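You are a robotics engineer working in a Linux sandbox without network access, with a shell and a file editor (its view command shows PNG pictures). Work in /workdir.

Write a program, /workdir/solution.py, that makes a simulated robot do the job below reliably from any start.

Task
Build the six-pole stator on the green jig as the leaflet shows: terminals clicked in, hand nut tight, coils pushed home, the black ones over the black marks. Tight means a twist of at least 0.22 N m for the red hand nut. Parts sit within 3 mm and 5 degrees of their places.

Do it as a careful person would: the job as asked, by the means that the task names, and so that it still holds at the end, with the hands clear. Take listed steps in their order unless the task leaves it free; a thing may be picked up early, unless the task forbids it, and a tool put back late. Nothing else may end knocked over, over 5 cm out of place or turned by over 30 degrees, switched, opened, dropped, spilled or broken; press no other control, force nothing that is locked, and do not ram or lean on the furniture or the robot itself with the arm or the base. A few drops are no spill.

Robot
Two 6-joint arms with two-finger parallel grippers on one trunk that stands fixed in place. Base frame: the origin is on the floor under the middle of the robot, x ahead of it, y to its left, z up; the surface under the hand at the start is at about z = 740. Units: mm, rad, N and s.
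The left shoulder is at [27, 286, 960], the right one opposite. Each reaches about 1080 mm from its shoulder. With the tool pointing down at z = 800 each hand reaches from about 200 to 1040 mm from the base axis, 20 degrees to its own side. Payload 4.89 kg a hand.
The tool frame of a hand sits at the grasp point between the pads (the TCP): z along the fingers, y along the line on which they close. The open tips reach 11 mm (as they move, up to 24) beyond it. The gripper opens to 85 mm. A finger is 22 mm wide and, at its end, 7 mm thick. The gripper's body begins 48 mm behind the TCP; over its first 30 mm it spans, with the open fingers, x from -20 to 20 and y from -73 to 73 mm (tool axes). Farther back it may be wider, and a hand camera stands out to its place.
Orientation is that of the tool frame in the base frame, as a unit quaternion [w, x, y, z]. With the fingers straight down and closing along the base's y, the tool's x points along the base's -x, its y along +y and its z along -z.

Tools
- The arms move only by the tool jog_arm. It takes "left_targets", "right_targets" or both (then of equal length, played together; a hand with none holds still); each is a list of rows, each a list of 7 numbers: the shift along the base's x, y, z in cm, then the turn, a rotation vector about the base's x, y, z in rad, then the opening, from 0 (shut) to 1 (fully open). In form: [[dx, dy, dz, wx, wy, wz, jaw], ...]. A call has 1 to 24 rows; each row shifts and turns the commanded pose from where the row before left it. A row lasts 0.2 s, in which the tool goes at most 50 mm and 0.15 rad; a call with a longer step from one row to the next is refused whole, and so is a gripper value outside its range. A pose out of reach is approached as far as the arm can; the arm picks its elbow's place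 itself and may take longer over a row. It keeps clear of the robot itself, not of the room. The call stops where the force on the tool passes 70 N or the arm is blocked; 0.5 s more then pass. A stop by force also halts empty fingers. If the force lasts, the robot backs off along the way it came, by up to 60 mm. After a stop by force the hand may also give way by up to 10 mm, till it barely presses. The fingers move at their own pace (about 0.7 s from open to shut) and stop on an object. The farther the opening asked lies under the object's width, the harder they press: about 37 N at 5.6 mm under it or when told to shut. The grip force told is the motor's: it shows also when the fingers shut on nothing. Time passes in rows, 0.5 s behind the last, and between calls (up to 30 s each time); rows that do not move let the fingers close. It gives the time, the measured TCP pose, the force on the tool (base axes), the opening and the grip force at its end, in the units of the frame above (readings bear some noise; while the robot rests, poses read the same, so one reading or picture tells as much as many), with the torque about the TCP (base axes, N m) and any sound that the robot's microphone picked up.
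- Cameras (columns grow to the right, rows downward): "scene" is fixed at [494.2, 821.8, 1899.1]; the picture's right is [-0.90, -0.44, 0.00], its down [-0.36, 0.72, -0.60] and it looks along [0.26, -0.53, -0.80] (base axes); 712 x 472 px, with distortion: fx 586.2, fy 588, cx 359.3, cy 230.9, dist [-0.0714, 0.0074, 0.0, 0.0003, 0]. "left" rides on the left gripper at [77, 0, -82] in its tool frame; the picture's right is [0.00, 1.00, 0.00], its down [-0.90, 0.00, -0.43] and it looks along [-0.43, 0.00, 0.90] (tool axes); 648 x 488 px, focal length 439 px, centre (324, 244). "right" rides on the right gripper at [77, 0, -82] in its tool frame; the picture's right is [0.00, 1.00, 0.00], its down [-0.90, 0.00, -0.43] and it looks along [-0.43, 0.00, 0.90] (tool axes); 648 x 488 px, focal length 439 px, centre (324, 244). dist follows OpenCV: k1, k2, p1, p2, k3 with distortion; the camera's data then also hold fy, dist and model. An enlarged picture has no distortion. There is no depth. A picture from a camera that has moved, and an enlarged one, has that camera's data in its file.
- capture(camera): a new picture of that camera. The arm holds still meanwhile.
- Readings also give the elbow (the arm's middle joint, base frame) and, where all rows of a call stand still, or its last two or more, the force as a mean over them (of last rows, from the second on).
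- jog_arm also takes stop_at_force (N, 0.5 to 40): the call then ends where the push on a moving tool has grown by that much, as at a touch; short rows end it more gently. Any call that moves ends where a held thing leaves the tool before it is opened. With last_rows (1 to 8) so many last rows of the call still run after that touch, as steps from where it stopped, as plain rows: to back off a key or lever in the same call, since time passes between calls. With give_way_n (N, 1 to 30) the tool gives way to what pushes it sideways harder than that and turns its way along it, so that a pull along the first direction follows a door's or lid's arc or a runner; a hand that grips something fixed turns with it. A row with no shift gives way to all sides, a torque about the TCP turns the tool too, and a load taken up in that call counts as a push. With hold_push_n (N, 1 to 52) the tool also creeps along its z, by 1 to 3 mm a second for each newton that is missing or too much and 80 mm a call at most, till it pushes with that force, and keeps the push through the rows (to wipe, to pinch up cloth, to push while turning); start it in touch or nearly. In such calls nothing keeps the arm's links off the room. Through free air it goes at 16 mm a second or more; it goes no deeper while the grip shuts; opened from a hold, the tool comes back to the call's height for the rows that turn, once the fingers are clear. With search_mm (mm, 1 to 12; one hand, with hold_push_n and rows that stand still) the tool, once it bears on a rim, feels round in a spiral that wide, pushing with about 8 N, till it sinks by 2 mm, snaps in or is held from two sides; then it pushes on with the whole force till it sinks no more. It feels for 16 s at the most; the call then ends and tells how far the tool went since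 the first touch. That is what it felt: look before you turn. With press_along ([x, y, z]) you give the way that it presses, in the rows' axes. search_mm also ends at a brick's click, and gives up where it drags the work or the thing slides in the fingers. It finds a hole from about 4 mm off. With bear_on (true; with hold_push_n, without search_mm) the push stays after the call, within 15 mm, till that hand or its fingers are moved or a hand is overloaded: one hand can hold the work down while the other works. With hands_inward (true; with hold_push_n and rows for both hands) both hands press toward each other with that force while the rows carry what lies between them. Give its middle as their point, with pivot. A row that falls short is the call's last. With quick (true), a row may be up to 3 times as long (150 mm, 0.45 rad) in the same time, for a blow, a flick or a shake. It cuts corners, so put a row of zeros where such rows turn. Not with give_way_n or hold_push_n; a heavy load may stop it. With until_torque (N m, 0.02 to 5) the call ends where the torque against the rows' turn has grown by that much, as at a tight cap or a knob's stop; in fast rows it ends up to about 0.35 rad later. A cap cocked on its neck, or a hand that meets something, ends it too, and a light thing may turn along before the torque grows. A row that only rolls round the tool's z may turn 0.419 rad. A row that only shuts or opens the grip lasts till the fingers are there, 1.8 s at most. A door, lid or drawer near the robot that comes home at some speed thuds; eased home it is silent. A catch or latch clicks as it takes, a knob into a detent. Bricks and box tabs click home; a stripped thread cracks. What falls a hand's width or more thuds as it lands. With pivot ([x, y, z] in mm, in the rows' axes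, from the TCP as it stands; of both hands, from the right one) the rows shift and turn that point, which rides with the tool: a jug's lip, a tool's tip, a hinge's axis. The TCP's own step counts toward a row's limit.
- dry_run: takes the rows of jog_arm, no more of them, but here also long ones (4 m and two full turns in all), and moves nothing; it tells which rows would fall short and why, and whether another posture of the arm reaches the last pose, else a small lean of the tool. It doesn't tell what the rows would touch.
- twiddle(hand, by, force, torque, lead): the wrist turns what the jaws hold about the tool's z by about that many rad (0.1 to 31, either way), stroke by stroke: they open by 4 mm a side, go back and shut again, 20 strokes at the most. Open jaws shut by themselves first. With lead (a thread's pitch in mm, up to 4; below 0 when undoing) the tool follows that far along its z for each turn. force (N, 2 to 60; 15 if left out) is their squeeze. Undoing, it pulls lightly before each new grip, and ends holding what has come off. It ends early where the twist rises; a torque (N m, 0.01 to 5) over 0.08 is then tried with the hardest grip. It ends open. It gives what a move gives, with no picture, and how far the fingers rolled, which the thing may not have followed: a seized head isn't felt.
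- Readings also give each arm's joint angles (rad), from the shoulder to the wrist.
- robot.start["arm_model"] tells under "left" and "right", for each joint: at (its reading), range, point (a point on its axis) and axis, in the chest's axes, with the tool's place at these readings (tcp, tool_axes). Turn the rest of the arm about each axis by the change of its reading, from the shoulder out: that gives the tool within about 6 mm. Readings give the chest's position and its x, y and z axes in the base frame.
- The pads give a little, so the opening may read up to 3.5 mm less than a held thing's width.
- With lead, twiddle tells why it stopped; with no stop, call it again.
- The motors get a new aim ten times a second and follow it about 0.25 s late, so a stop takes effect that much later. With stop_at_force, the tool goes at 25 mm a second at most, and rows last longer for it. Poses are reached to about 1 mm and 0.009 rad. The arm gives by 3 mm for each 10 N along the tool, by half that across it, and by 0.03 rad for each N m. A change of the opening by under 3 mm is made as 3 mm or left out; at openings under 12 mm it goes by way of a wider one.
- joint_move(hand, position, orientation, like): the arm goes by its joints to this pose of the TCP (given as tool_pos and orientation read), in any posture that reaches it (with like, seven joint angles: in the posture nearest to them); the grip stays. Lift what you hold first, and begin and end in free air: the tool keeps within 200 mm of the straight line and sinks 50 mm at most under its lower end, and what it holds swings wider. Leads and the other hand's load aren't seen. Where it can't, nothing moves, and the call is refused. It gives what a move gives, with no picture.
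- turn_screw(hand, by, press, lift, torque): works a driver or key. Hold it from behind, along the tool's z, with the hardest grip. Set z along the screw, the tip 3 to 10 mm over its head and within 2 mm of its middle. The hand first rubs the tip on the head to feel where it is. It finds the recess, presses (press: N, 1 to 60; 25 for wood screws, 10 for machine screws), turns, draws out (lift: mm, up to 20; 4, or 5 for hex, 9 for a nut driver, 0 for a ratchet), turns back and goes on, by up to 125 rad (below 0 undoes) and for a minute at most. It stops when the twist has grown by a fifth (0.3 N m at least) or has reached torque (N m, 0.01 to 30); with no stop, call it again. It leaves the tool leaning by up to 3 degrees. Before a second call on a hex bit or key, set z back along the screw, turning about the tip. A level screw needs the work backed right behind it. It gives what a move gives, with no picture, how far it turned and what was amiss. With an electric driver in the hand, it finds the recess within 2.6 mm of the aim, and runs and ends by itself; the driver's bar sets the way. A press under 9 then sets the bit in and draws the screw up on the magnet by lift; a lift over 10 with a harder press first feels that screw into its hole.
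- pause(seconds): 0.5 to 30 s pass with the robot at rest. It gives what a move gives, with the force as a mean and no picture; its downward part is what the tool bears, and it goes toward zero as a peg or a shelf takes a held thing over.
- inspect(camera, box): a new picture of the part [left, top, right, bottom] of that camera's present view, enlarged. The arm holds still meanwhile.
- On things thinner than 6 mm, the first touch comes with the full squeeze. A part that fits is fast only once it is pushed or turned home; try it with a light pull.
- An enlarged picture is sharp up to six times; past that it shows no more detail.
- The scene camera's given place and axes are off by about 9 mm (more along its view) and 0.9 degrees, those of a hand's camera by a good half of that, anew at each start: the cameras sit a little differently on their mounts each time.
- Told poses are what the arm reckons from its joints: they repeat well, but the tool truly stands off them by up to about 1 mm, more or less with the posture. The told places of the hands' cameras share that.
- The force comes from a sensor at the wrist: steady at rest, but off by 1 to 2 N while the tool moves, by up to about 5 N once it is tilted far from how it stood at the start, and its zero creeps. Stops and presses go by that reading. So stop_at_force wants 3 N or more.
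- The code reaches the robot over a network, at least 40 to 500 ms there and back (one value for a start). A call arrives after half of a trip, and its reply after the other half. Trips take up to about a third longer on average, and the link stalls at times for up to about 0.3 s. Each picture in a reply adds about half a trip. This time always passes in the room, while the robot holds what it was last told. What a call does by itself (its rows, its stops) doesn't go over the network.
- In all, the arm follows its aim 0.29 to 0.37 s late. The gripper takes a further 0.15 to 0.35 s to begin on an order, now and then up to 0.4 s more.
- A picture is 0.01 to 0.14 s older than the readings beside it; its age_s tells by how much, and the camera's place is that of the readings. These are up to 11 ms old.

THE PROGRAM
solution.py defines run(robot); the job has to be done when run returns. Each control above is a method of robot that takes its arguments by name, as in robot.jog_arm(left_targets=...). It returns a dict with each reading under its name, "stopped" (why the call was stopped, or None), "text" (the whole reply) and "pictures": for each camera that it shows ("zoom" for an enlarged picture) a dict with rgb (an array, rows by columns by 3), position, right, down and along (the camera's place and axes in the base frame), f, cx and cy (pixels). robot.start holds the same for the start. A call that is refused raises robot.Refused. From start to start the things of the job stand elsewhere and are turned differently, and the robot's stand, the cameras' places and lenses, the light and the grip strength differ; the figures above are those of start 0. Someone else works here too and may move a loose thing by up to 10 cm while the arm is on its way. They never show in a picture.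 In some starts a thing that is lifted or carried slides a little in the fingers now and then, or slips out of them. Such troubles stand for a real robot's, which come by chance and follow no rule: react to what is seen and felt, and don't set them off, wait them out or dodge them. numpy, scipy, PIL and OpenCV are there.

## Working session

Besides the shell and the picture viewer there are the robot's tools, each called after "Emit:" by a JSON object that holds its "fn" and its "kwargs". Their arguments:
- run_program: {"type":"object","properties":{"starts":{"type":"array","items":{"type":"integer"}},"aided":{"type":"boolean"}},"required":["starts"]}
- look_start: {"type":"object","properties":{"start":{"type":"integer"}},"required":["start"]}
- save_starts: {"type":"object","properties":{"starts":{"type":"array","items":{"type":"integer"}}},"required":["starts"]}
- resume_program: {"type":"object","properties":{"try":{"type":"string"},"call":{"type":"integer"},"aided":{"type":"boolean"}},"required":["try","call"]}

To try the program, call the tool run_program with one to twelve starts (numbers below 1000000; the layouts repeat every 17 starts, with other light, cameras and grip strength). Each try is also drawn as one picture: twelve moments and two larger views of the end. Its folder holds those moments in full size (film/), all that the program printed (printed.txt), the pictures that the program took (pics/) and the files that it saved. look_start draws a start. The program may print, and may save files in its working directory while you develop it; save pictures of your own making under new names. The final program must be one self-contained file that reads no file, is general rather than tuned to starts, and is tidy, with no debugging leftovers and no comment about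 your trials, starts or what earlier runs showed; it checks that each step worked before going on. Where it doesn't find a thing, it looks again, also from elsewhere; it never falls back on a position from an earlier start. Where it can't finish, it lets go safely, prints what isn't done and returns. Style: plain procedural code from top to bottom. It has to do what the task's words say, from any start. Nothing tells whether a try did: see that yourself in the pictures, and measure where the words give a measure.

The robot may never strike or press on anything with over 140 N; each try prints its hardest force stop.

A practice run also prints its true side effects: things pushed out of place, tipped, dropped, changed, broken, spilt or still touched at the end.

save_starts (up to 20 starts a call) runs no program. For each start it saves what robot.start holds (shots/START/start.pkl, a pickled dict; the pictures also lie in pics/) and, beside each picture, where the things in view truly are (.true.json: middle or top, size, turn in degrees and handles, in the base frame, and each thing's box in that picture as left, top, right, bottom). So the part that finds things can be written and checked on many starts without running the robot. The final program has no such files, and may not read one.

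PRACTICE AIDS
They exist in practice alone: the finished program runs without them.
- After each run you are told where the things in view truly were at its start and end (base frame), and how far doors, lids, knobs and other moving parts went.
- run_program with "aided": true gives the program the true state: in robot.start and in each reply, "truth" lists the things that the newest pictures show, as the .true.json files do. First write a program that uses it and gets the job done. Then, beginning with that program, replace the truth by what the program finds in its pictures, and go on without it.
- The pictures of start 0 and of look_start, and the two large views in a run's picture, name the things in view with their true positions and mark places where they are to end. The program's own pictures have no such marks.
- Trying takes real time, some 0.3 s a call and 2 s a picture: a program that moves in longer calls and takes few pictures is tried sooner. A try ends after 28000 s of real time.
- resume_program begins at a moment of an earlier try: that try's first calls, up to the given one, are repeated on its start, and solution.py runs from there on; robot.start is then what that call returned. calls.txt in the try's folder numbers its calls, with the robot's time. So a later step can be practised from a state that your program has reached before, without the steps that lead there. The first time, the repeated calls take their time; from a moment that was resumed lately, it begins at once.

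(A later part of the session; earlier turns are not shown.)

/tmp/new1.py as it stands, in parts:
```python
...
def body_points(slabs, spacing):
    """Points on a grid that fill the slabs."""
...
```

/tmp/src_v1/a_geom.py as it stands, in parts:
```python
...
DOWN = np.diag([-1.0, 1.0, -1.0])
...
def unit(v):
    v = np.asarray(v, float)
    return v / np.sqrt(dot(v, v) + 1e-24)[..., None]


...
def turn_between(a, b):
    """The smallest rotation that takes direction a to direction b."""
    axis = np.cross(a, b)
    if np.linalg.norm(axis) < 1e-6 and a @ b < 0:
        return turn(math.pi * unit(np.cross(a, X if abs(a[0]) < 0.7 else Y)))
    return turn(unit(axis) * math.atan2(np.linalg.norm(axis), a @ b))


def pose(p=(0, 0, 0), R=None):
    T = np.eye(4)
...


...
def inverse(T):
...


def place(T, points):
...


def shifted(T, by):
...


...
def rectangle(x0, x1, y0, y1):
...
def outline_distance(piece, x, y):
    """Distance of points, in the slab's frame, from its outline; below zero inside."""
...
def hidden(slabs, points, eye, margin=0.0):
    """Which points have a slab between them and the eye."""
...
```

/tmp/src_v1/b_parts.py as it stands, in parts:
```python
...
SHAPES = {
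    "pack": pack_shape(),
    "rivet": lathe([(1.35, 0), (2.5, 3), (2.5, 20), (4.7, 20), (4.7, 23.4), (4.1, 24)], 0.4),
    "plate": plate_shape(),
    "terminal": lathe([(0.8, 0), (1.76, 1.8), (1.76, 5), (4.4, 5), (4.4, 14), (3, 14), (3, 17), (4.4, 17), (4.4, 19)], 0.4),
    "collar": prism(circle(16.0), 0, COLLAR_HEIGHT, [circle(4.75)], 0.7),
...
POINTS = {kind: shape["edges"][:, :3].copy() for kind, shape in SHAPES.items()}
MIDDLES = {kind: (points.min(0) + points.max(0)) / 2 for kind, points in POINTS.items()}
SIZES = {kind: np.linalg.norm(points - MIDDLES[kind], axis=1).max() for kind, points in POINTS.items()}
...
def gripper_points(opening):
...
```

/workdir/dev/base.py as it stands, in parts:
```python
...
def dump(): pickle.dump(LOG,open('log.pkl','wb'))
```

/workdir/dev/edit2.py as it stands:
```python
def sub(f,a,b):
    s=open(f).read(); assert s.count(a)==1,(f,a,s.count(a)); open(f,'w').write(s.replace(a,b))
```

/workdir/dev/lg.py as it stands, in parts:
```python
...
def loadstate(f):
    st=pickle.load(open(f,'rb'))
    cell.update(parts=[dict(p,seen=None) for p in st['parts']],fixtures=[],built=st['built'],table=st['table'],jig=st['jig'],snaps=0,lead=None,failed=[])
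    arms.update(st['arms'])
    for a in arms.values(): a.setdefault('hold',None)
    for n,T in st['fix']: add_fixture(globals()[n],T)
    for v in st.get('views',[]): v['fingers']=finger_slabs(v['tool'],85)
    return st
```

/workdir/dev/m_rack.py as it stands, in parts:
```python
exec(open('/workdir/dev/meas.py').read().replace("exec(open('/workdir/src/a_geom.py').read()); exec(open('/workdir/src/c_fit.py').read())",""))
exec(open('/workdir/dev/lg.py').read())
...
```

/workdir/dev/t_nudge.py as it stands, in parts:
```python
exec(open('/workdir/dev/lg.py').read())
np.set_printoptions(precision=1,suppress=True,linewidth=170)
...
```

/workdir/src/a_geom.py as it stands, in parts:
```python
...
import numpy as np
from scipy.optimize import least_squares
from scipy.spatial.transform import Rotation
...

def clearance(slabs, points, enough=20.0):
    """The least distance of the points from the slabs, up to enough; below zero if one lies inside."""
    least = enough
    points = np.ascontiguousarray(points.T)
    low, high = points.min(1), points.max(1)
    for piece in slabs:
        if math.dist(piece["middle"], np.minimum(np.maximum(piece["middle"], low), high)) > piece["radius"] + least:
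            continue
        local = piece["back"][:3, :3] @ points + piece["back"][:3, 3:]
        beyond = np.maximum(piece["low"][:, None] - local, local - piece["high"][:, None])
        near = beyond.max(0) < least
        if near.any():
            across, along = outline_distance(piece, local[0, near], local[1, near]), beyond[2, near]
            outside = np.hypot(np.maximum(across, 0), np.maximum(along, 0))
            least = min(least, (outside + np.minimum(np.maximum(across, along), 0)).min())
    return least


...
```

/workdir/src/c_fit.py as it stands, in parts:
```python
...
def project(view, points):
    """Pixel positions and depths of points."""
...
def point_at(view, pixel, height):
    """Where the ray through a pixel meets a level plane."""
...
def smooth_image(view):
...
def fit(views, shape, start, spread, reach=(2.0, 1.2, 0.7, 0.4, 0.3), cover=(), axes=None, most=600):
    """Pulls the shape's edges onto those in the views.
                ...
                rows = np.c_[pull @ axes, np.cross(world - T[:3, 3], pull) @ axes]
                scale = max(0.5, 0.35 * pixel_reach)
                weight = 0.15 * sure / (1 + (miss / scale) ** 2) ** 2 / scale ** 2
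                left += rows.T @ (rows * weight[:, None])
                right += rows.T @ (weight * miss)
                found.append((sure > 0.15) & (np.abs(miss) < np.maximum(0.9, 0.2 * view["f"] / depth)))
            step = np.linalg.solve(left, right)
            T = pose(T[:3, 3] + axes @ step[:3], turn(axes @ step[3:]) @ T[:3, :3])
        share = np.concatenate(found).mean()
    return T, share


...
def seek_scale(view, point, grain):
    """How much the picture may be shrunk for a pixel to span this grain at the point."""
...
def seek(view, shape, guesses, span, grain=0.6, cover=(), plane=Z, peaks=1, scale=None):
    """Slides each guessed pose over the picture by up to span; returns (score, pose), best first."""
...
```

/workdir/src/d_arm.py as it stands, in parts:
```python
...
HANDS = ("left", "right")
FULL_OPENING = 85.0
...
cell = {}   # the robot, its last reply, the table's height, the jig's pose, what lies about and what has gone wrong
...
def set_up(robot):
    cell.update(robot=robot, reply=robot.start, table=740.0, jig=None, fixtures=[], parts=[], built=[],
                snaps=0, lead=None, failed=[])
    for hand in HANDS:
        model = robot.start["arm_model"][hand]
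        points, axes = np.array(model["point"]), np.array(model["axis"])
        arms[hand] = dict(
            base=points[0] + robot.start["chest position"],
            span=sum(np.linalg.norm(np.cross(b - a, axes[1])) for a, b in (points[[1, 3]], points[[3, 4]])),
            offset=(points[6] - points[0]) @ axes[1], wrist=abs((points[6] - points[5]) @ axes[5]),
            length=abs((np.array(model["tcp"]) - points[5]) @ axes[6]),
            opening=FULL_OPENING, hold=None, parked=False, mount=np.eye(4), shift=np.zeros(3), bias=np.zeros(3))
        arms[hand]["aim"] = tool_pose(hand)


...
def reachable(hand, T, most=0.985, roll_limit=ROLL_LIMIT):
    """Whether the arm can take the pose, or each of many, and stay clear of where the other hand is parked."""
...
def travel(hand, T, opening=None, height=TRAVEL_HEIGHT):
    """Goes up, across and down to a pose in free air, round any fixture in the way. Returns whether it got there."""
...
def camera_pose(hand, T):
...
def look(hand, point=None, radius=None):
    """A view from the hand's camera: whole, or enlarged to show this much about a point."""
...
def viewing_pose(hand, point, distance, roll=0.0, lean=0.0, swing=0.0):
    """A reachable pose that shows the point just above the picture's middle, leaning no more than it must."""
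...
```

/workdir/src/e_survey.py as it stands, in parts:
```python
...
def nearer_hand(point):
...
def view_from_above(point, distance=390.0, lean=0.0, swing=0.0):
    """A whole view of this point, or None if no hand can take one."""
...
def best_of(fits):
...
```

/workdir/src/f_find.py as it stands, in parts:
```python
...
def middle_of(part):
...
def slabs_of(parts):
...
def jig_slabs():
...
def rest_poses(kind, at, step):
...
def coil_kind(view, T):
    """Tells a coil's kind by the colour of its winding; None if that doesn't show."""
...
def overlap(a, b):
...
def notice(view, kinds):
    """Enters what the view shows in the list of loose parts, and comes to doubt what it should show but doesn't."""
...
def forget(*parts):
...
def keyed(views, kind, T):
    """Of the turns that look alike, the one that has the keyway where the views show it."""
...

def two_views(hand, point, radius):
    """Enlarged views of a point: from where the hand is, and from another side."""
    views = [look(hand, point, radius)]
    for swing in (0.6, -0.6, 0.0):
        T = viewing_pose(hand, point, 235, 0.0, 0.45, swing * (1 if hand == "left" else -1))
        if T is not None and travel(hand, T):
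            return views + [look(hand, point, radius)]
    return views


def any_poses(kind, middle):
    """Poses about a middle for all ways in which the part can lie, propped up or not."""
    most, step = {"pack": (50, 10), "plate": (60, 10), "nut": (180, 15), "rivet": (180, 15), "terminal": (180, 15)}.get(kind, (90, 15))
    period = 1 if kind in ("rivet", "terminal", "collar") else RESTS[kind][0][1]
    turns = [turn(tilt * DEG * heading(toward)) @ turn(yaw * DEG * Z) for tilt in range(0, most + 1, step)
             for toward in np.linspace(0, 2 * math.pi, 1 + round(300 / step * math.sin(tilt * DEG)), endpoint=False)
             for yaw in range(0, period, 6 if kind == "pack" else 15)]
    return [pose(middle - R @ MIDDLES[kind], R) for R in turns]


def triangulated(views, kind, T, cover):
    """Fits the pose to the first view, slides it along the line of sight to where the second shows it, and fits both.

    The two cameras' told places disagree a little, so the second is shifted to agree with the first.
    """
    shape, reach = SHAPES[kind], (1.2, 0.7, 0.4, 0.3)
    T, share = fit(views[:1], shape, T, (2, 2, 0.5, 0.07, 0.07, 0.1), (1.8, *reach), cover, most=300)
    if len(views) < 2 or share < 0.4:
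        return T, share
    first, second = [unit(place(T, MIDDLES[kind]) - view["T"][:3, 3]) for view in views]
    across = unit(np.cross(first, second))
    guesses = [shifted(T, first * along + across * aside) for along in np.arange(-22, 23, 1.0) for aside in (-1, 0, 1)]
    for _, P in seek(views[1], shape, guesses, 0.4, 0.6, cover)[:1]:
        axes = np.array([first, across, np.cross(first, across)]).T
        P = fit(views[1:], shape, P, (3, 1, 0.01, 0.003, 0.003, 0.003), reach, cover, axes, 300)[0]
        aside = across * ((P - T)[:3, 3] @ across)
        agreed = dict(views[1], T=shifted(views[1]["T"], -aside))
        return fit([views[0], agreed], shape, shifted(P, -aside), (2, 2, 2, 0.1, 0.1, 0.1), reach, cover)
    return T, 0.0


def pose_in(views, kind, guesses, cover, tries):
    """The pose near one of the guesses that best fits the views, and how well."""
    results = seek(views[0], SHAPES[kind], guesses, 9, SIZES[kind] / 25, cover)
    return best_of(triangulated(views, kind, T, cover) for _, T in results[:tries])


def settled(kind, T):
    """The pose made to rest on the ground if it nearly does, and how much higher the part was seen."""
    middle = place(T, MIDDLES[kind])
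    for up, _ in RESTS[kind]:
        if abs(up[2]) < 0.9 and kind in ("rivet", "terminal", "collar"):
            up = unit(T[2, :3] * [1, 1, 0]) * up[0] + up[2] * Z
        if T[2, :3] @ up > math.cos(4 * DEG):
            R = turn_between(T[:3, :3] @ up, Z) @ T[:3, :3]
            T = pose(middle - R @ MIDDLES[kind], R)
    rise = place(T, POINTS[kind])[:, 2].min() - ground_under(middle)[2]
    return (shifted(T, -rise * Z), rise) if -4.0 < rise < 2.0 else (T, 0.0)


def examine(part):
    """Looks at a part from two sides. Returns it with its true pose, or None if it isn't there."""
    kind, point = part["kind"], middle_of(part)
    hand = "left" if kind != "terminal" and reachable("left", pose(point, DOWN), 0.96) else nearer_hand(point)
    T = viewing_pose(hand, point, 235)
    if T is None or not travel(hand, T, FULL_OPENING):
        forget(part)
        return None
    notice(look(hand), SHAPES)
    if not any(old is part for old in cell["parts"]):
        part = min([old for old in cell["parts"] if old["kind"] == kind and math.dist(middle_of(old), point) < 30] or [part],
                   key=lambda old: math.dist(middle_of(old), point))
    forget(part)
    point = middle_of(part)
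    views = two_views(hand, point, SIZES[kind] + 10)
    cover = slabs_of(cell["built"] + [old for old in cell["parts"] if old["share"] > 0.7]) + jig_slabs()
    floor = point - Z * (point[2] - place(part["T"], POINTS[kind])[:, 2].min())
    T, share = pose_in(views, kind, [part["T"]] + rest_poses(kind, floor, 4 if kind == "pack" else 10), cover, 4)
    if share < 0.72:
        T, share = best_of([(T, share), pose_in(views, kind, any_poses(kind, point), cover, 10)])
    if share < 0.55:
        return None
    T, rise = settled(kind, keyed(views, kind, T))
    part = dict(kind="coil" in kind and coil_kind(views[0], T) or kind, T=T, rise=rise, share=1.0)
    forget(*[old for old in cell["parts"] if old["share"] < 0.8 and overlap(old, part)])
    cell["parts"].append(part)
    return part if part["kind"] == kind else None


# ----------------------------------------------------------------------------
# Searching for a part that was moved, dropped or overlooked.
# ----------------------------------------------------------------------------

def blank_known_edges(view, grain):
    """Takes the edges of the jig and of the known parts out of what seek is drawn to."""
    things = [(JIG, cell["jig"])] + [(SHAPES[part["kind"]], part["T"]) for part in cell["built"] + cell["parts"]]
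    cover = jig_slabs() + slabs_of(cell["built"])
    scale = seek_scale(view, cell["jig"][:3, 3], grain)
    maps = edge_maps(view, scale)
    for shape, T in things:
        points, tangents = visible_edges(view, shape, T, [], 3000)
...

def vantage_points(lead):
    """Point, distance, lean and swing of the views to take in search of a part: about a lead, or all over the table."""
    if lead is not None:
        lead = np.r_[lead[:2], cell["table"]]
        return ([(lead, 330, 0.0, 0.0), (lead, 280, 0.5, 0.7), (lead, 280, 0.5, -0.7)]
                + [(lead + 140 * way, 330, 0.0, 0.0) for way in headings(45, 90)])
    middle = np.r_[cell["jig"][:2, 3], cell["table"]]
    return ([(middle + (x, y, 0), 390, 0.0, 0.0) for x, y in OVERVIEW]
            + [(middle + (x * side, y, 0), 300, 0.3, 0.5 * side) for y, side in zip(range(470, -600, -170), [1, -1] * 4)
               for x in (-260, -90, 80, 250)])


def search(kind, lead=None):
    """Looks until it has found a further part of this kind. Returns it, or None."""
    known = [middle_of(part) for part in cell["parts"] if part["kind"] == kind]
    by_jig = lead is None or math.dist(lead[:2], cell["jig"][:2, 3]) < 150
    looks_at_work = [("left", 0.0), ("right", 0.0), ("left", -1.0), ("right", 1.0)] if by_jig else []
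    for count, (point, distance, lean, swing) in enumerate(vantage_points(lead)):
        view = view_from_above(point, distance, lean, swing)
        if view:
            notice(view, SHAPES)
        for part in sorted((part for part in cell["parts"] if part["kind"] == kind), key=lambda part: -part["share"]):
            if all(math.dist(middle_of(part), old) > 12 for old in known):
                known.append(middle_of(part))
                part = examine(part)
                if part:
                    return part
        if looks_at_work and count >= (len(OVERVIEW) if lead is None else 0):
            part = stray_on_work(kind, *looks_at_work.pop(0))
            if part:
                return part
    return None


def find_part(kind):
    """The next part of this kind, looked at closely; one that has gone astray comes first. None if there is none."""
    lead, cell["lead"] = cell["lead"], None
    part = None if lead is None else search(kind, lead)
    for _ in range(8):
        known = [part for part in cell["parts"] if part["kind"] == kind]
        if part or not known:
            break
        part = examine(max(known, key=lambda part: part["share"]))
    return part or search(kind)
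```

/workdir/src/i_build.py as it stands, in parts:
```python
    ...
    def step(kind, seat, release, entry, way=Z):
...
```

```bash
cd /workdir && python3 - <<'E'
exec(open('/workdir/dev/edit2.py').read())
sub('src/a_geom.py','from scipy.optimize','from scipy.ndimage import gaussian_filter\nfrom scipy.optimize')
sub('src/a_geom.py','''def clearance(slabs''','''def body_points(slabs, spacing):
    """Points on a grid that fill the slabs."""
    found = []
    for piece in slabs:
        axes = [np.linspace(a, b, 2 * math.ceil((b - a) / spacing) + 1)[1::2] for a, b in zip(piece["low"], piece["high"])]
        points = np.stack(np.meshgrid(*axes), -1).reshape(-1, 3)
        found.append(place(inverse(piece["back"]), points[outline_distance(piece, points[:, 0], points[:, 1]) < 0]))
    return np.vstack(found)


def clearance(slabs''')
sub('src/c_fit.py','share = np.concatenate(found).mean()','share = np.concatenate(found).sum() / max(40, sum(map(len, found)))')
sub('src/d_arm.py','snaps=0, lead=None, failed=[])','record=[], snaps=0, lead=None, failed=[])')

s=open('src/f_find.py').read()
a=s.index('def two_views'); b=s.index('def any_poses')
s=s[:a]+'''def work_slabs():
    return jig_slabs() + slabs_of(cell["built"])


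def cover_slabs():
    """What may hide a loose part: the work and the loose parts that are fairly sure."""
    return work_slabs() + slabs_of([part for part in cell["parts"] if part["share"] > 0.7])


def plausible(kind, T):
    """Whether the part, at this pose, stays out of the table and the work."""
    points = place(T, POINTS[kind][::3])
    return points[:, 2].min() > cell["table"] - 4 and clearance(work_slabs(), points, 1.0) > -2.5


def in_sight(part, eye):
    """The share of the part that the work doesn't hide from this eye."""
    points = POINTS[part["kind"]][::len(POINTS[part["kind"]]) // 100]
    return 1 - hidden(work_slabs(), place(part["T"], points) + Z, eye).mean()


def viewpoints(part, first=None):
    """Hands and poses from which the part shows well, best first; given a first one, those that add another side."""
    point, options = middle_of(part), []
    usual = "left" if part["kind"] != "terminal" and reachable("left", pose(point, DOWN), 0.96) else nearer_hand(point)
    for hand in first[:1] if first else HANDS:
        for lean in (0.0, 0.45):
            for swing in (0.0, 0.6, -0.6, 1.3, -1.3, 2.0, -2.0, 2.7, -2.7):
                T = viewing_pose(hand, point, 235, 0.0, lean, swing * (1 if hand == "left" else -1))
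                if T is None or place(T, gripper_points(FULL_OPENING))[:, 2].min() < cell["table"] + 60:
                    continue
                eye = camera_pose(hand, T)[:3, 3]
                worth = in_sight(part, eye) - 0.05 * abs(swing) - 0.1 * lean - 0.2 * (hand != usual)
                if first:
                    worth += 2 * min(0.53, np.linalg.norm(unit(eye - point) - unit(camera_pose(*first)[:3, 3] - point)))
                options.append((worth, hand, T))
    return [option[1:] for option in sorted(options, key=lambda option: -option[0])]


def go_to_view(part, first=None):
    """Takes a hand to a good viewpoint. Returns that, or None if it gets to none."""
    return next((option for option in viewpoints(part, first)[:3] if travel(*option, FULL_OPENING)), None)


'''+s[b:]
a=s.index('def pose_in'); b=s.index('def settled')
s=s[:a]+'''def pose_in(views, kind, guesses, cover, tries):
    """The pose near one of the guesses that best fits the views, and how well. The first guess is always tried."""
    results = seek(views[0], SHAPES[kind], guesses, 9, SIZES[kind] / 25, cover)
    fits = [triangulated(views, kind, T, cover) for T in guesses[:1] + [T for _, T in results[:tries]]]
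    return best_of((T, share) for T, share in fits if plausible(kind, T))


'''+s[b:]
a=s.index('def examine'); b=s.index('def vantage_points')
s=s[:a]+'''def examine(part):
    """Looks at a part from two sides. Returns it with its true pose, or None if it isn't there."""
    kind, point, guesses = part["kind"], middle_of(part), [part["T"]]
    first = go_to_view(part)
    if first is None:
        forget(part)
        return None
    notice(look(first[0]), SHAPES)
    part = min([old for old in cell["parts"] if old["kind"] == kind and math.dist(middle_of(old), point) < 30] or [part],
               key=lambda old: math.dist(middle_of(old), point))
    forget(part)
    point = middle_of(part)
    views = [look(first[0], point, SIZES[kind] + 10)]
    if go_to_view(part, first):
        views.append(look(first[0], point, SIZES[kind] + 10))
    floor = np.r_[point[:2], place(part["T"], POINTS[kind])[:, 2].min()]
    guesses += [part["T"]] + rest_poses(kind, floor, 4 if kind == "pack" else 10)
    T, share = pose_in(views, kind, guesses, cover_slabs(), 4)
    if share < 0.72:
        T, share = best_of([(T, share), pose_in(views, kind, any_poses(kind, point), cover_slabs(), 14)])
    if share < 0.55:
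        return None
    T, rise = settled(kind, keyed(views, kind, T))
    part = dict(kind="coil" in kind and coil_kind(views[0], T) or kind, T=T, rise=rise, share=1.0)
    forget(*[old for old in cell["parts"] if old["share"] < 0.8 and overlap(old, part)])
    cell["parts"].append(part)
    return part if part["kind"] == kind else None


# ----------------------------------------------------------------------------
# Finding a part that has fallen on or by the work, by comparing three views
# with those that were taken from the same places after the last step.
# ----------------------------------------------------------------------------

def views_of_work():
    """A view, or None, from each of three sides."""
    poses = [viewing_pose("left", cell["jig"][:3, 3], 280, roll) for roll in (-2.1, 0.0, 2.1)]
    return [look("left") if T is not None and travel("left", T, FULL_OPENING) else None for T in poses]


def change_map(view, earlier):
    """For each pixel, from -1 to 1, how surely it shows something else than in the earlier view; shadows count little."""
    size = view["rgb"].shape[1::-1]
    here = np.float32(rectangle(0.2, 0.8, 0.2, 0.8) * size)
    there = np.float32(project(earlier, [point_at(view, pixel, cell["table"] + 25) for pixel in here])[0])
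    old = cv2.warpPerspective(smooth_image(earlier), cv2.getPerspectiveTransform(there, here), size, borderMode=cv2.BORDER_REPLICATE)
    old, new = np.log(old + 10), np.log(smooth_image(view) + 10)
    old += np.median(new[::5, ::5] - old[::5, ::5], axis=(0, 1))
    change = new - np.clip(new, cv2.erode(old, None), cv2.dilate(old, None))
    light = change.mean(2)
    return np.clip(np.ptp(change, axis=2) / 0.07 + np.maximum(light / 0.12, -light / 0.25) - 1, -1, 1)


def cells_of(chart, points):
    """Flat indices of the chart's cells that the points fall into, and their depths."""
    pixels, depth = project(chart, points)
    rows, columns = chart["change"].shape
    return np.clip(pixels[..., 1], 0, rows - 1).astype(int) * columns + np.clip(pixels[..., 0], 0, columns - 1).astype(int), depth


def shown_cells(chart, points):
    """The cell that shows each point; the blank first one for those that are hidden."""
    cells, depth = cells_of(chart, points)
    return cells * ((depth < chart["depth"][cells] + 0.5) & (points[..., 2] > cell["table"] - 1))


def change_chart(view, earlier, kind, grain):
    """The change map in cells of this grain, with a blank rim, and how far off the work is in each cell.

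    A part hardly shows against a built one of its own kind, so no change there tells nothing.
    """
    scale = seek_scale(view, cell["jig"][:3, 3], grain)
    change = np.pad(cv2.resize(change_map(view, earlier), None, fx=scale, fy=scale, interpolation=cv2.INTER_AREA), 1)
    chart = dict(T=view["T"], f=view["f"] * scale, centre=(view["centre"] + 0.5) * scale + 1, change=change)
    rays = (np.argwhere(np.ones(change.shape))[:, ::-1] + 0.5 - chart["centre"]) / chart["f"]
    behind_fingers = hidden(view["fingers"], place(view["T"], 300 * np.c_[rays, np.ones(len(rays))]), view["T"][:3, 3], 1.5)
    chart["depth"] = np.where(behind_fingers, 0.0, 1e4)
    np.minimum.at(chart["depth"], *cells_of(chart, body_points(work_slabs(), 0.7 * grain)))
    for part in cell["built"]:
        if part["kind"] == kind:
            cells = shown_cells(chart, body_points(slabs_of([part]), 0.7 * grain))
            change.flat[cells] = np.maximum(change.flat[cells], 0)
    return chart


def changed_places(charts, size):
    """Up to three places about the jig where the charts agree that something of this size has come or gone."""
    steps = np.arange(-150, 150, 3.0)
    points = np.stack(np.meshgrid(steps, steps, np.arange(2, 100, 3.0)), -1) + np.r_[cell["jig"][:2, 3], cell["table"]]
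    votes = np.array([chart["change"].flat[shown_cells(chart, points)] for chart in charts])
    weight = gaussian_filter(np.maximum(votes.sum(0), 0) ** 3 * (votes.min(0) > -0.5), size / 6, mode="constant")
    places = []
    while len(places) < 3 and weight.max() > 0.02:
        places.append(points.reshape(-1, 3)[weight.argmax()])
        weight[np.linalg.norm((points - places[-1]) * (1, 1, 0.5), axis=-1) < 1.2 * size + 10] = 0
    return places


def outline_scores(charts, body, turns, middles):
    """For each turn and middle, how much more changed than unchanged area the body covers in the charts."""
    points = body @ turns.transpose(0, 2, 1) + middles[:, None]
    total = 0
    for chart in charts:
        cells = np.sort(shown_cells(chart, points), axis=1)
        total = total + (chart["change"].flat[cells] * (np.diff(cells, prepend=0) > 0)).sum(1)
    return total


def poses_by_outline(charts, kind, body, middle):
    """Poses near a middle at which the part best covers what has changed, as (score, pose), best first."""
    chance, size, batches = np.random.default_rng(0), SIZES[kind], round(0.4 * SIZES[kind])
    turns = np.resize([T[:3, :3] for T in any_poses(kind, middle)], (batches, 500, 3, 3))
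    middles = middle + chance.normal(size=(batches, 500, 3)) * (1 + size / 8) * (1, 1, 2)
    scores = np.concatenate([outline_scores(charts, body, *batch) for batch in zip(turns, middles)])
    results = []
    for k in np.argsort(-scores)[:24]:
        R, point = turns.reshape(-1, 3, 3)[k], middles.reshape(-1, 3)[k]
        for spread in np.geomspace(1, 0.12, 10):
            steps = chance.normal(size=(24, 6)) * np.linspace(0, spread, 24)[:, None]
            near = Rotation.from_rotvec(steps[:, :3] * 4 / size).as_matrix() @ R, point + steps[:, 3:] * (2 + size / 8)
            score = outline_scores(charts, body, *near)
            R, point = near[0][score.argmax()], near[1][score.argmax()]
        results.append((score.max(), pose(point - R @ MIDDLES[kind], R)))
    return sorted(results, key=lambda result: -result[0])


def poses_by_edges(views, kind, middle):
    """The poses about a middle, ranked by how well their edges show in all of the views."""
    totals = {T[:3, :3].tobytes(): [0.0, T] for T in any_poses(kind, middle)}
    for view in views:
        for score, T in seek(view, SHAPES[kind], [T for _, T in totals.values()], 3 + SIZES[kind] / 10,
                             max(0.8, SIZES[kind] / 18), work_slabs()):
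            totals[T[:3, :3].tobytes()][0] += score
    return [T for _, T in sorted(totals.values(), key=lambda result: -result[0])]


def stray_at(views, charts, kind, body, middle):
    """The pose near a changed place that best fits both outline and edges, and how well."""
    def refined(guesses):
        for T in guesses:
            T, share = fit(views, SHAPES[kind], T, (3, 3, 3, 0.15, 0.15, 0.15), (3.5, 2.5, 1.8, 1.2, 0.8, 0.6), work_slabs(), most=300)
            score = outline_scores(charts, body, T[None, :3, :3], place(T, MIDDLES[kind])[None])[0]
            yield T, share * np.clip(score / max(outlines[0][0], 40), 0, 1) * (1 if plausible(kind, T) else 0.5)

    outlines = poses_by_outline(charts, kind, body, middle)
    best = best_of(refined([T for _, T in outlines[:6]] + poses_by_edges(views, kind, place(outlines[0][1], MIDDLES[kind]))[:10]))
    return best_of([best, *refined([shifted(best[0], rise * Z) for rise in (-6, -3, 0, 3, 6)])])


def strays_in(pairs, kind):
    """Likely poses, best first, of a part that shows in the views and not in the earlier ones paired with them."""
    spacing = (len(body_points(SHAPES[kind]["slabs"], 1.0)) / 600) ** (1 / 3)
    body = body_points(SHAPES[kind]["slabs"], spacing) - MIDDLES[kind]
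    charts = [change_chart(view, earlier, kind, 1.3 * spacing) for view, earlier in pairs]
    fits = [stray_at([view for view, _ in pairs], charts, kind, body, middle) for middle in changed_places(charts, SIZES[kind])]
    return [T for T, worth in sorted(fits, key=lambda result: -result[1]) if worth > 0.2]


def stray_on_work(kind):
    """Looks for a part that lies, in whatever way, on or by the work. Returns it, or None."""
    pairs = [(view, earlier) for view, earlier in zip(views_of_work(), cell["record"]) if view and earlier]
    for T in strays_in(pairs, kind) if pairs else ():
        part = examine(dict(kind=kind, T=T))
        if part:
            return part
    return None


# ----------------------------------------------------------------------------
# Searching for a part that was moved, dropped or overlooked.
# ----------------------------------------------------------------------------

'''+s[b:]
a=s.index('def search(')
s=s[:a]+'''def search(kind, lead=None):
    """Looks until it has found a further part of this kind. Returns it, or None."""
    known = [middle_of(part) for part in cell["parts"] if part["kind"] == kind]
    by_jig = lead is not None and math.dist(lead[:2], cell["jig"][:2, 3]) < 130
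    for count, vantage in enumerate(vantage_points(lead)):
        part = stray_on_work(kind) if count == (0 if by_jig else 3) else None
        if part:
            return part
        view = view_from_above(*vantage)
        if view:
            notice(view, SHAPES)
        for part in sorted((part for part in cell["parts"] if part["kind"] == kind), key=lambda part: -part["share"]):
            if all(math.dist(middle_of(part), old) > 12 for old in known):
                known.append(middle_of(part))
                part = examine(part)
                if part:
                    return part
    return None


def find_part(kind):
    """The next part of this kind, looked at closely; one that has gone astray comes first. None if there is none."""
    lead, cell["lead"] = cell["lead"], None
    part = None if lead is None else search(kind, lead)
    for _ in range(8):
        known = [part for part in cell["parts"] if part["kind"] == kind]
        if part or not known:
            break
        part = examine(max(known, key=lambda part: part["share"]))
    return part or search(kind)
'''
s=s.replace('''    most, step = {"pack": (50, 10),''','''    most, step = {"pack": (56, 8),''')
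s=s.replace('''    T, share = fit(views[:1], shape, T, (2, 2, 0.5, 0.07, 0.07, 0.1), (1.8, *reach), cover, most=300)
''','''    sight = turn_between(Z, unit(place(T, MIDDLES[kind]) - views[0]["T"][:3, 3]))
    T, share = fit(views[:1], shape, T, (2, 2, SIZES[kind] / 15, 0.07, 0.07, 0.1), (1.8, *reach), cover, sight, 300)
''')
open('src/f_find.py','w').write(s)
sub('dev/lg.py',"snaps=0,lead=None,failed=[])","snaps=0,lead=None,failed=[],record=[])")
E
cat > dev/t_stray.py <<'E'
exec(open('/workdir/dev/lg.py').read())
np.set_printoptions(precision=1,suppress=True,linewidth=170)
out={}
for a in sys.argv[2:]:
    s,n=a.split(':')
    st=loadstate(f'/workdir/runs/014_start{s}/stray/d{n}.pkl'); kind=st['kind']; V=st['views']; t=time.time(); J=cell['jig'][:3,3]
    _sa=stray_at; log=[]
    def stray_at(*k):
        r=_sa(*k); log.append(r); return r
    res=strays_in(list(zip(V,st['before'])),kind); stray_at=_sa
    print(a,kind,f'{time.time()-t:.0f}s',' | '.join(f"{w:.2f} {place(T,MIDDLES[kind])-J} up{np.round(T[2,:3],2).tolist()}" for T,w in sorted(log,key=lambda r:-r[1]) if w>0.2),flush=True)
    if res: pickle.dump(res[0],open(f'/tmp/pose_{s}_{n}.pkl','wb'))
E
sed -i 's/d2.py/t_stray.py/g; s#/tmp/t_stray#dev/t_stray#g; s/| awk.*//' /tmp/go.sh; (bash /tmp/go.sh > /tmp/go.txt 2>&1 &); sleep 1; cat /tmp/go.sh
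```

```text
cd /workdir; L=$(ls runs/014_start*/stray/d*.pkl | sed -E 's/.*start([0-9]+).stray.d([0-9]).pkl/\1:\2/'); A=$(echo $L | cut -d' ' -f1-18); B=$(echo $L | cut -d' ' -f19-)
export OMP_NUM_THREADS=1; (python3 dev/t_stray.py /tmp/a.png $A > /tmp/o1.txt 2>&1 &) ; python3 dev/t_stray.py /tmp/b.png $B > /tmp/o2.txt 2>&1; while pgrep -f t_stray.py >/dev/null; do sleep 2; done; cat /tmp/o1.txt /tmp/o2.txt 
```

```bash
cd /workdir && sleep 420; cat /tmp/o1.txt /tmp/o2.txt | tr -s ' ' | cut -c1-170
```

```text
0:0 pack 24s 0.44 [-172.9 9.1 -22.3] up[-0.02, -0.12, 0.99]
1:0 pack 57s 0.57 [-44.6 -75.6 -23.4] up[0.2, 0.13, 0.97] | 0.32 [-59.8 -74.9 -27.8] up[0.25, 0.1, 0.96]
1:1 pack 50s 0.86 [ 33.1 129.8 -37.5] up[-0.0, -0.0, 1.0]
11:0 copper coil 42s 0.77 [ 36.7 -50.8 -13.7] up[-0.04, -0.01, 1.0] | 0.74 [ 36.7 -50.8 -13.5] up[-0.05, -0.01, 1.0]
11:1 copper coil 45s 0.77 [ 42.4 61.2 -14. ] up[-0.01, -0.0, 1.0] | 0.77 [ 42.4 61.2 -14. ] up[-0.01, -0.0, 1.0] | 0.73 [ 42.4 61.2 -14. ] up[-0.01, -0.0, 1.0]
11:2 copper coil 28s 0.56 [-132.6 -32.2 -26. ] up[0.13, 0.99, -0.02]
11:3 copper coil 45s 0.71 [-48.9 2.5 -13.7] up[0.1, 0.09, 0.99] | 0.55 [-48.9 1.7 -13.9] up[-0.05, -0.04, 1.0]
2:0 pack 73s 0.86 [-5.2 7.2 19.7] up[-0.0, -0.2, 0.98] | 0.85 [-5.2 7.2 19.7] up[-0.0, -0.2, 0.98]
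3:0 rivet 20s 0.89 [ 1.7 -90.3 -36.1] up[0.66, -0.74, 0.12] | 0.60 [ 4.5 -91.7 -36.6] up[0.94, -0.27, 0.21]
3:1 rivet 22s 0.84 [ 24.3 59.9 -24.8] up[0.4, 0.91, 0.13] | 0.79 [ 24.4 59.9 -24.9] up[0.4, 0.91, 0.14] | 0.46 [ 21.1 55. -25. ] up[-0.22, -0.94, 0.27]
3:2 rivet 14s 0.87 [ -10.6 -156.7 -35.9] up[0.0, -0.99, 0.14] | 0.39 [134.3 97. 39.4] up[0.73, -0.11, -0.67] | 0.34 [133.7 53.5 58.2] up[0.61, 0.77, 0.18]
6:2 terminal 13s 0.68 [-30.1 -53.3 -23.4] up[-0.84, 0.53, 0.03] | 0.56 [-30.1 -53.7 -23.1] up[-0.4, -0.91, -0.15] | 0.27 [-30.4 -46.5 -30.3] up[-0.56, 0.36, 0.75]
6:3 collar 11s 
6:4 nut 28s 0.54 [ 46.6 -117. -26.5] up[-0.06, -0.02, -1.0] | 0.43 [ 47.8 -116.4 -24.7] up[-0.02, -0.03, -1.0]
7:0 terminal 14s 0.76 [ 24.2 -32.7 -23.3] up[0.3, -0.95, 0.07] | 0.52 [ 26.7 -28.6 -23.5] up[0.99, 0.17, 0.03]
7:1 terminal 14s 0.76 [ 26.1 28.7 -22.7] up[0.9, 0.39, 0.21]
7:2 terminal 13s 0.76 [-42.9 -19.5 -22.4] up[-0.92, 0.39, 0.08]
7:3 collar 10s 0.87 [ 28.8 150.4 -30.6] up[-0.0, -0.01, 1.0] | 0.86 [ 28.8 150.4 -30.6] up[0.0, -0.01, 1.0] | 0.24 [ 27.1 132.9 -12. ] up[0.12, -0.99, 0.0]
7:4 nut 29s 0.75 [-23.2 66.9 -16.8] up[-0.01, 0.01, -1.0] | 0.74 [-23.2 66.9 -16.8] up[-0.01, -0.04, -1.0] | 0.72 [-23. 66.9 -16.4] up[0.04, -0.04, -1.0]
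8:0 collar 11s 0.83 [114.2 20.4 -30.4] up[-0.01, 0.01, 1.0] | 0.83 [114.3 20.3 -30.3] up[-0.0, 0.01, 1.0] | 0.39 [135.1 -11.3 -24.5] up[0.56, 0.79, 0.25]
8:1 nut 27s 0.87 [ 45.6 -2.3 -14.1] up[-0.59, -0.25, 0.77]
8:2 black coil 42s 0.83 [-46.7 -56.2 -18.1] up[-1.0, 0.02, 0.01] | 0.79 [-46.6 -56.1 -17.9] up[1.0, 0.03, -0.01]
8:3 black coil 43s 0.92 [ 24.4 45.2 -14.2] up[0.01, -0.01, 1.0] | 0.78 [ 24.8 45.2 -14. ] up[0.01, -0.06, 1.0] | 0.29 [ 33.5 47.7 -33.1] up[0.09, -0.19, 0.98]
9:0 black coil 37s 0.50 [ -4. -162.3 -19.4] up[-0.99, -0.12, -0.01]
9:1 black coil 42s 0.92 [ 0. 44.6 28.3] up[-0.0, -0.0, 1.0]
9:2 copper coil 49s 0.79 [ 31.4 -41.7 -12.4] up[-0.03, -1.0, 0.0]
9:3 copper coil 58s 0.88 [38.7 20.1 28.3] up[0.0, -0.0, 1.0] | 0.78 [38.6 20. 28.2] up[-0.01, -0.01, 1.0] | 0.59 [39.5 20.5 25.8] up[-0.01, 0.05, 1.0]
```

```bash
cd /workdir && ls -la . src dev && wc -l src/*.py && cat dev/mk.sh
```

```text
.:
total 128
drwxr-xr-x  8 agent agent  4096 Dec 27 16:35 .
drwxr-xr-x 22 root  root   4096 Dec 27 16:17 ..
drwxr-xr-x  3 agent agent  4096 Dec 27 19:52 dev
drwxr-xr-x  2 agent agent  4096 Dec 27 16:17 pics
drwxr-xr-x 51 agent agent  4096 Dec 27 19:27 runs
drwxr-xr-x 19 agent agent  4096 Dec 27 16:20 shots
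-rw-r--r--  1 agent agent 95838 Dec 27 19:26 solution.py
drwxr-xr-x  2 agent agent  4096 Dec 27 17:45 src
drwxr-xr-x  3 agent agent  4096 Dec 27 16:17 start0

dev:
total 128
drwxr-xr-x 3 agent agent 4096 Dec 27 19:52 .
drwxr-xr-x 8 agent agent 4096 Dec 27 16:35 ..
-rw-r--r-- 1 agent agent 2682 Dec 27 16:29 base.py
-rw-r--r-- 1 agent agent 1170 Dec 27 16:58 col.py
-rw-r--r-- 1 agent agent 1146 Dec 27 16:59 col2.py
-rw-r--r-- 1 agent agent 2003 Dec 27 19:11 collect.py
-rw-r--r-- 1 agent agent 6885 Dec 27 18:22 dbg.py
-rw-r--r-- 1 agent agent  761 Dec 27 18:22 drop.py
-rw-r--r-- 1 agent agent 2134 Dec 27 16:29 e1.py
-rw-r--r-- 1 agent agent  726 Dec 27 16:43 e2.py
-rw-r--r-- 1 agent agent 1024 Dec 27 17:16 e3.py
-rw-r--r-- 1 agent agent  111 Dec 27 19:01 edit2.py
-rw-r--r-- 1 agent agent 1630 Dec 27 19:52 lg.py
-rw-r--r-- 1 agent agent  686 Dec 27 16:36 m_he.py
-rw-r--r-- 1 agent agent 1500 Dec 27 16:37 m_he2.py
-rw-r--r-- 1 agent agent 1413 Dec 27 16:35 m_jig.py
-rw-r--r-- 1 agent agent 1143 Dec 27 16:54 m_leaf.py
-rw-r--r-- 1 agent agent 4129 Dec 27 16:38 m_parts.py
-rw-r--r-- 1 agent agent 2029 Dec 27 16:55 m_rack.py
-rw-r--r-- 1 agent agent 2881 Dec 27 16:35 meas.py
-rwxr-xr-x 1 agent agent   93 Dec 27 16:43 mk.sh
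-rw-r--r-- 1 agent agent  670 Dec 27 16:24 mont.py
drwxr-xr-x 4 agent agent 4096 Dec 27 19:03 old
-rwxr-xr-x 1 agent agent  469 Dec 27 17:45 res.sh
-rw-r--r-- 1 agent agent 1391 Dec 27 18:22 sum.py
-rw-r--r-- 1 agent agent 1865 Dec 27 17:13 t_find.py
-rw-r--r-- 1 agent agent  919 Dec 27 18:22 t_nudge.py
-rw-r--r-- 1 agent agent 2289 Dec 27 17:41 t_plan.py
-rw-r--r-- 1 agent agent  692 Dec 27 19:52 t_stray.py
-rwxr-xr-x 1 agent agent  630 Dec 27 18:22 tr.sh

src:
total 120
drwxr-xr-x 2 agent agent  4096 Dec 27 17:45 .
drwxr-xr-x 8 agent agent  4096 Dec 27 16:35 ..
-rw-r--r-- 1 agent agent  9154 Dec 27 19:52 a_geom.py
-rw-r--r-- 1 agent agent  7345 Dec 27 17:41 b_parts.py
-rw-r--r-- 1 agent agent  9536 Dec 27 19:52 c_fit.py
-rw-r--r-- 1 agent agent  9050 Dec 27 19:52 d_arm.py
-rw-r--r-- 1 agent agent  4776 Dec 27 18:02 e_survey.py
-rw-r--r-- 1 agent agent 26212 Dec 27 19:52 f_find.py
-rw-r--r-- 1 agent agent 11865 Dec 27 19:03 g_plan.py
-rw-r--r-- 1 agent agent  6488 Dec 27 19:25 h_handle.py
-rw-r--r-- 1 agent agent 10506 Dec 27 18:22 i_build.py
  229 src/a_geom.py
  151 src/b_parts.py
  171 src/c_fit.py
  192 src/d_arm.py
  107 src/e_survey.py
  506 src/f_find.py
  219 src/g_plan.py
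  153 src/h_handle.py
  222 src/i_build.py
 1950 total
#!/bin/bash
cd /workdir; cat src/[a-y]_*.py "$@" > solution.py; python3 -c "import solution"
```

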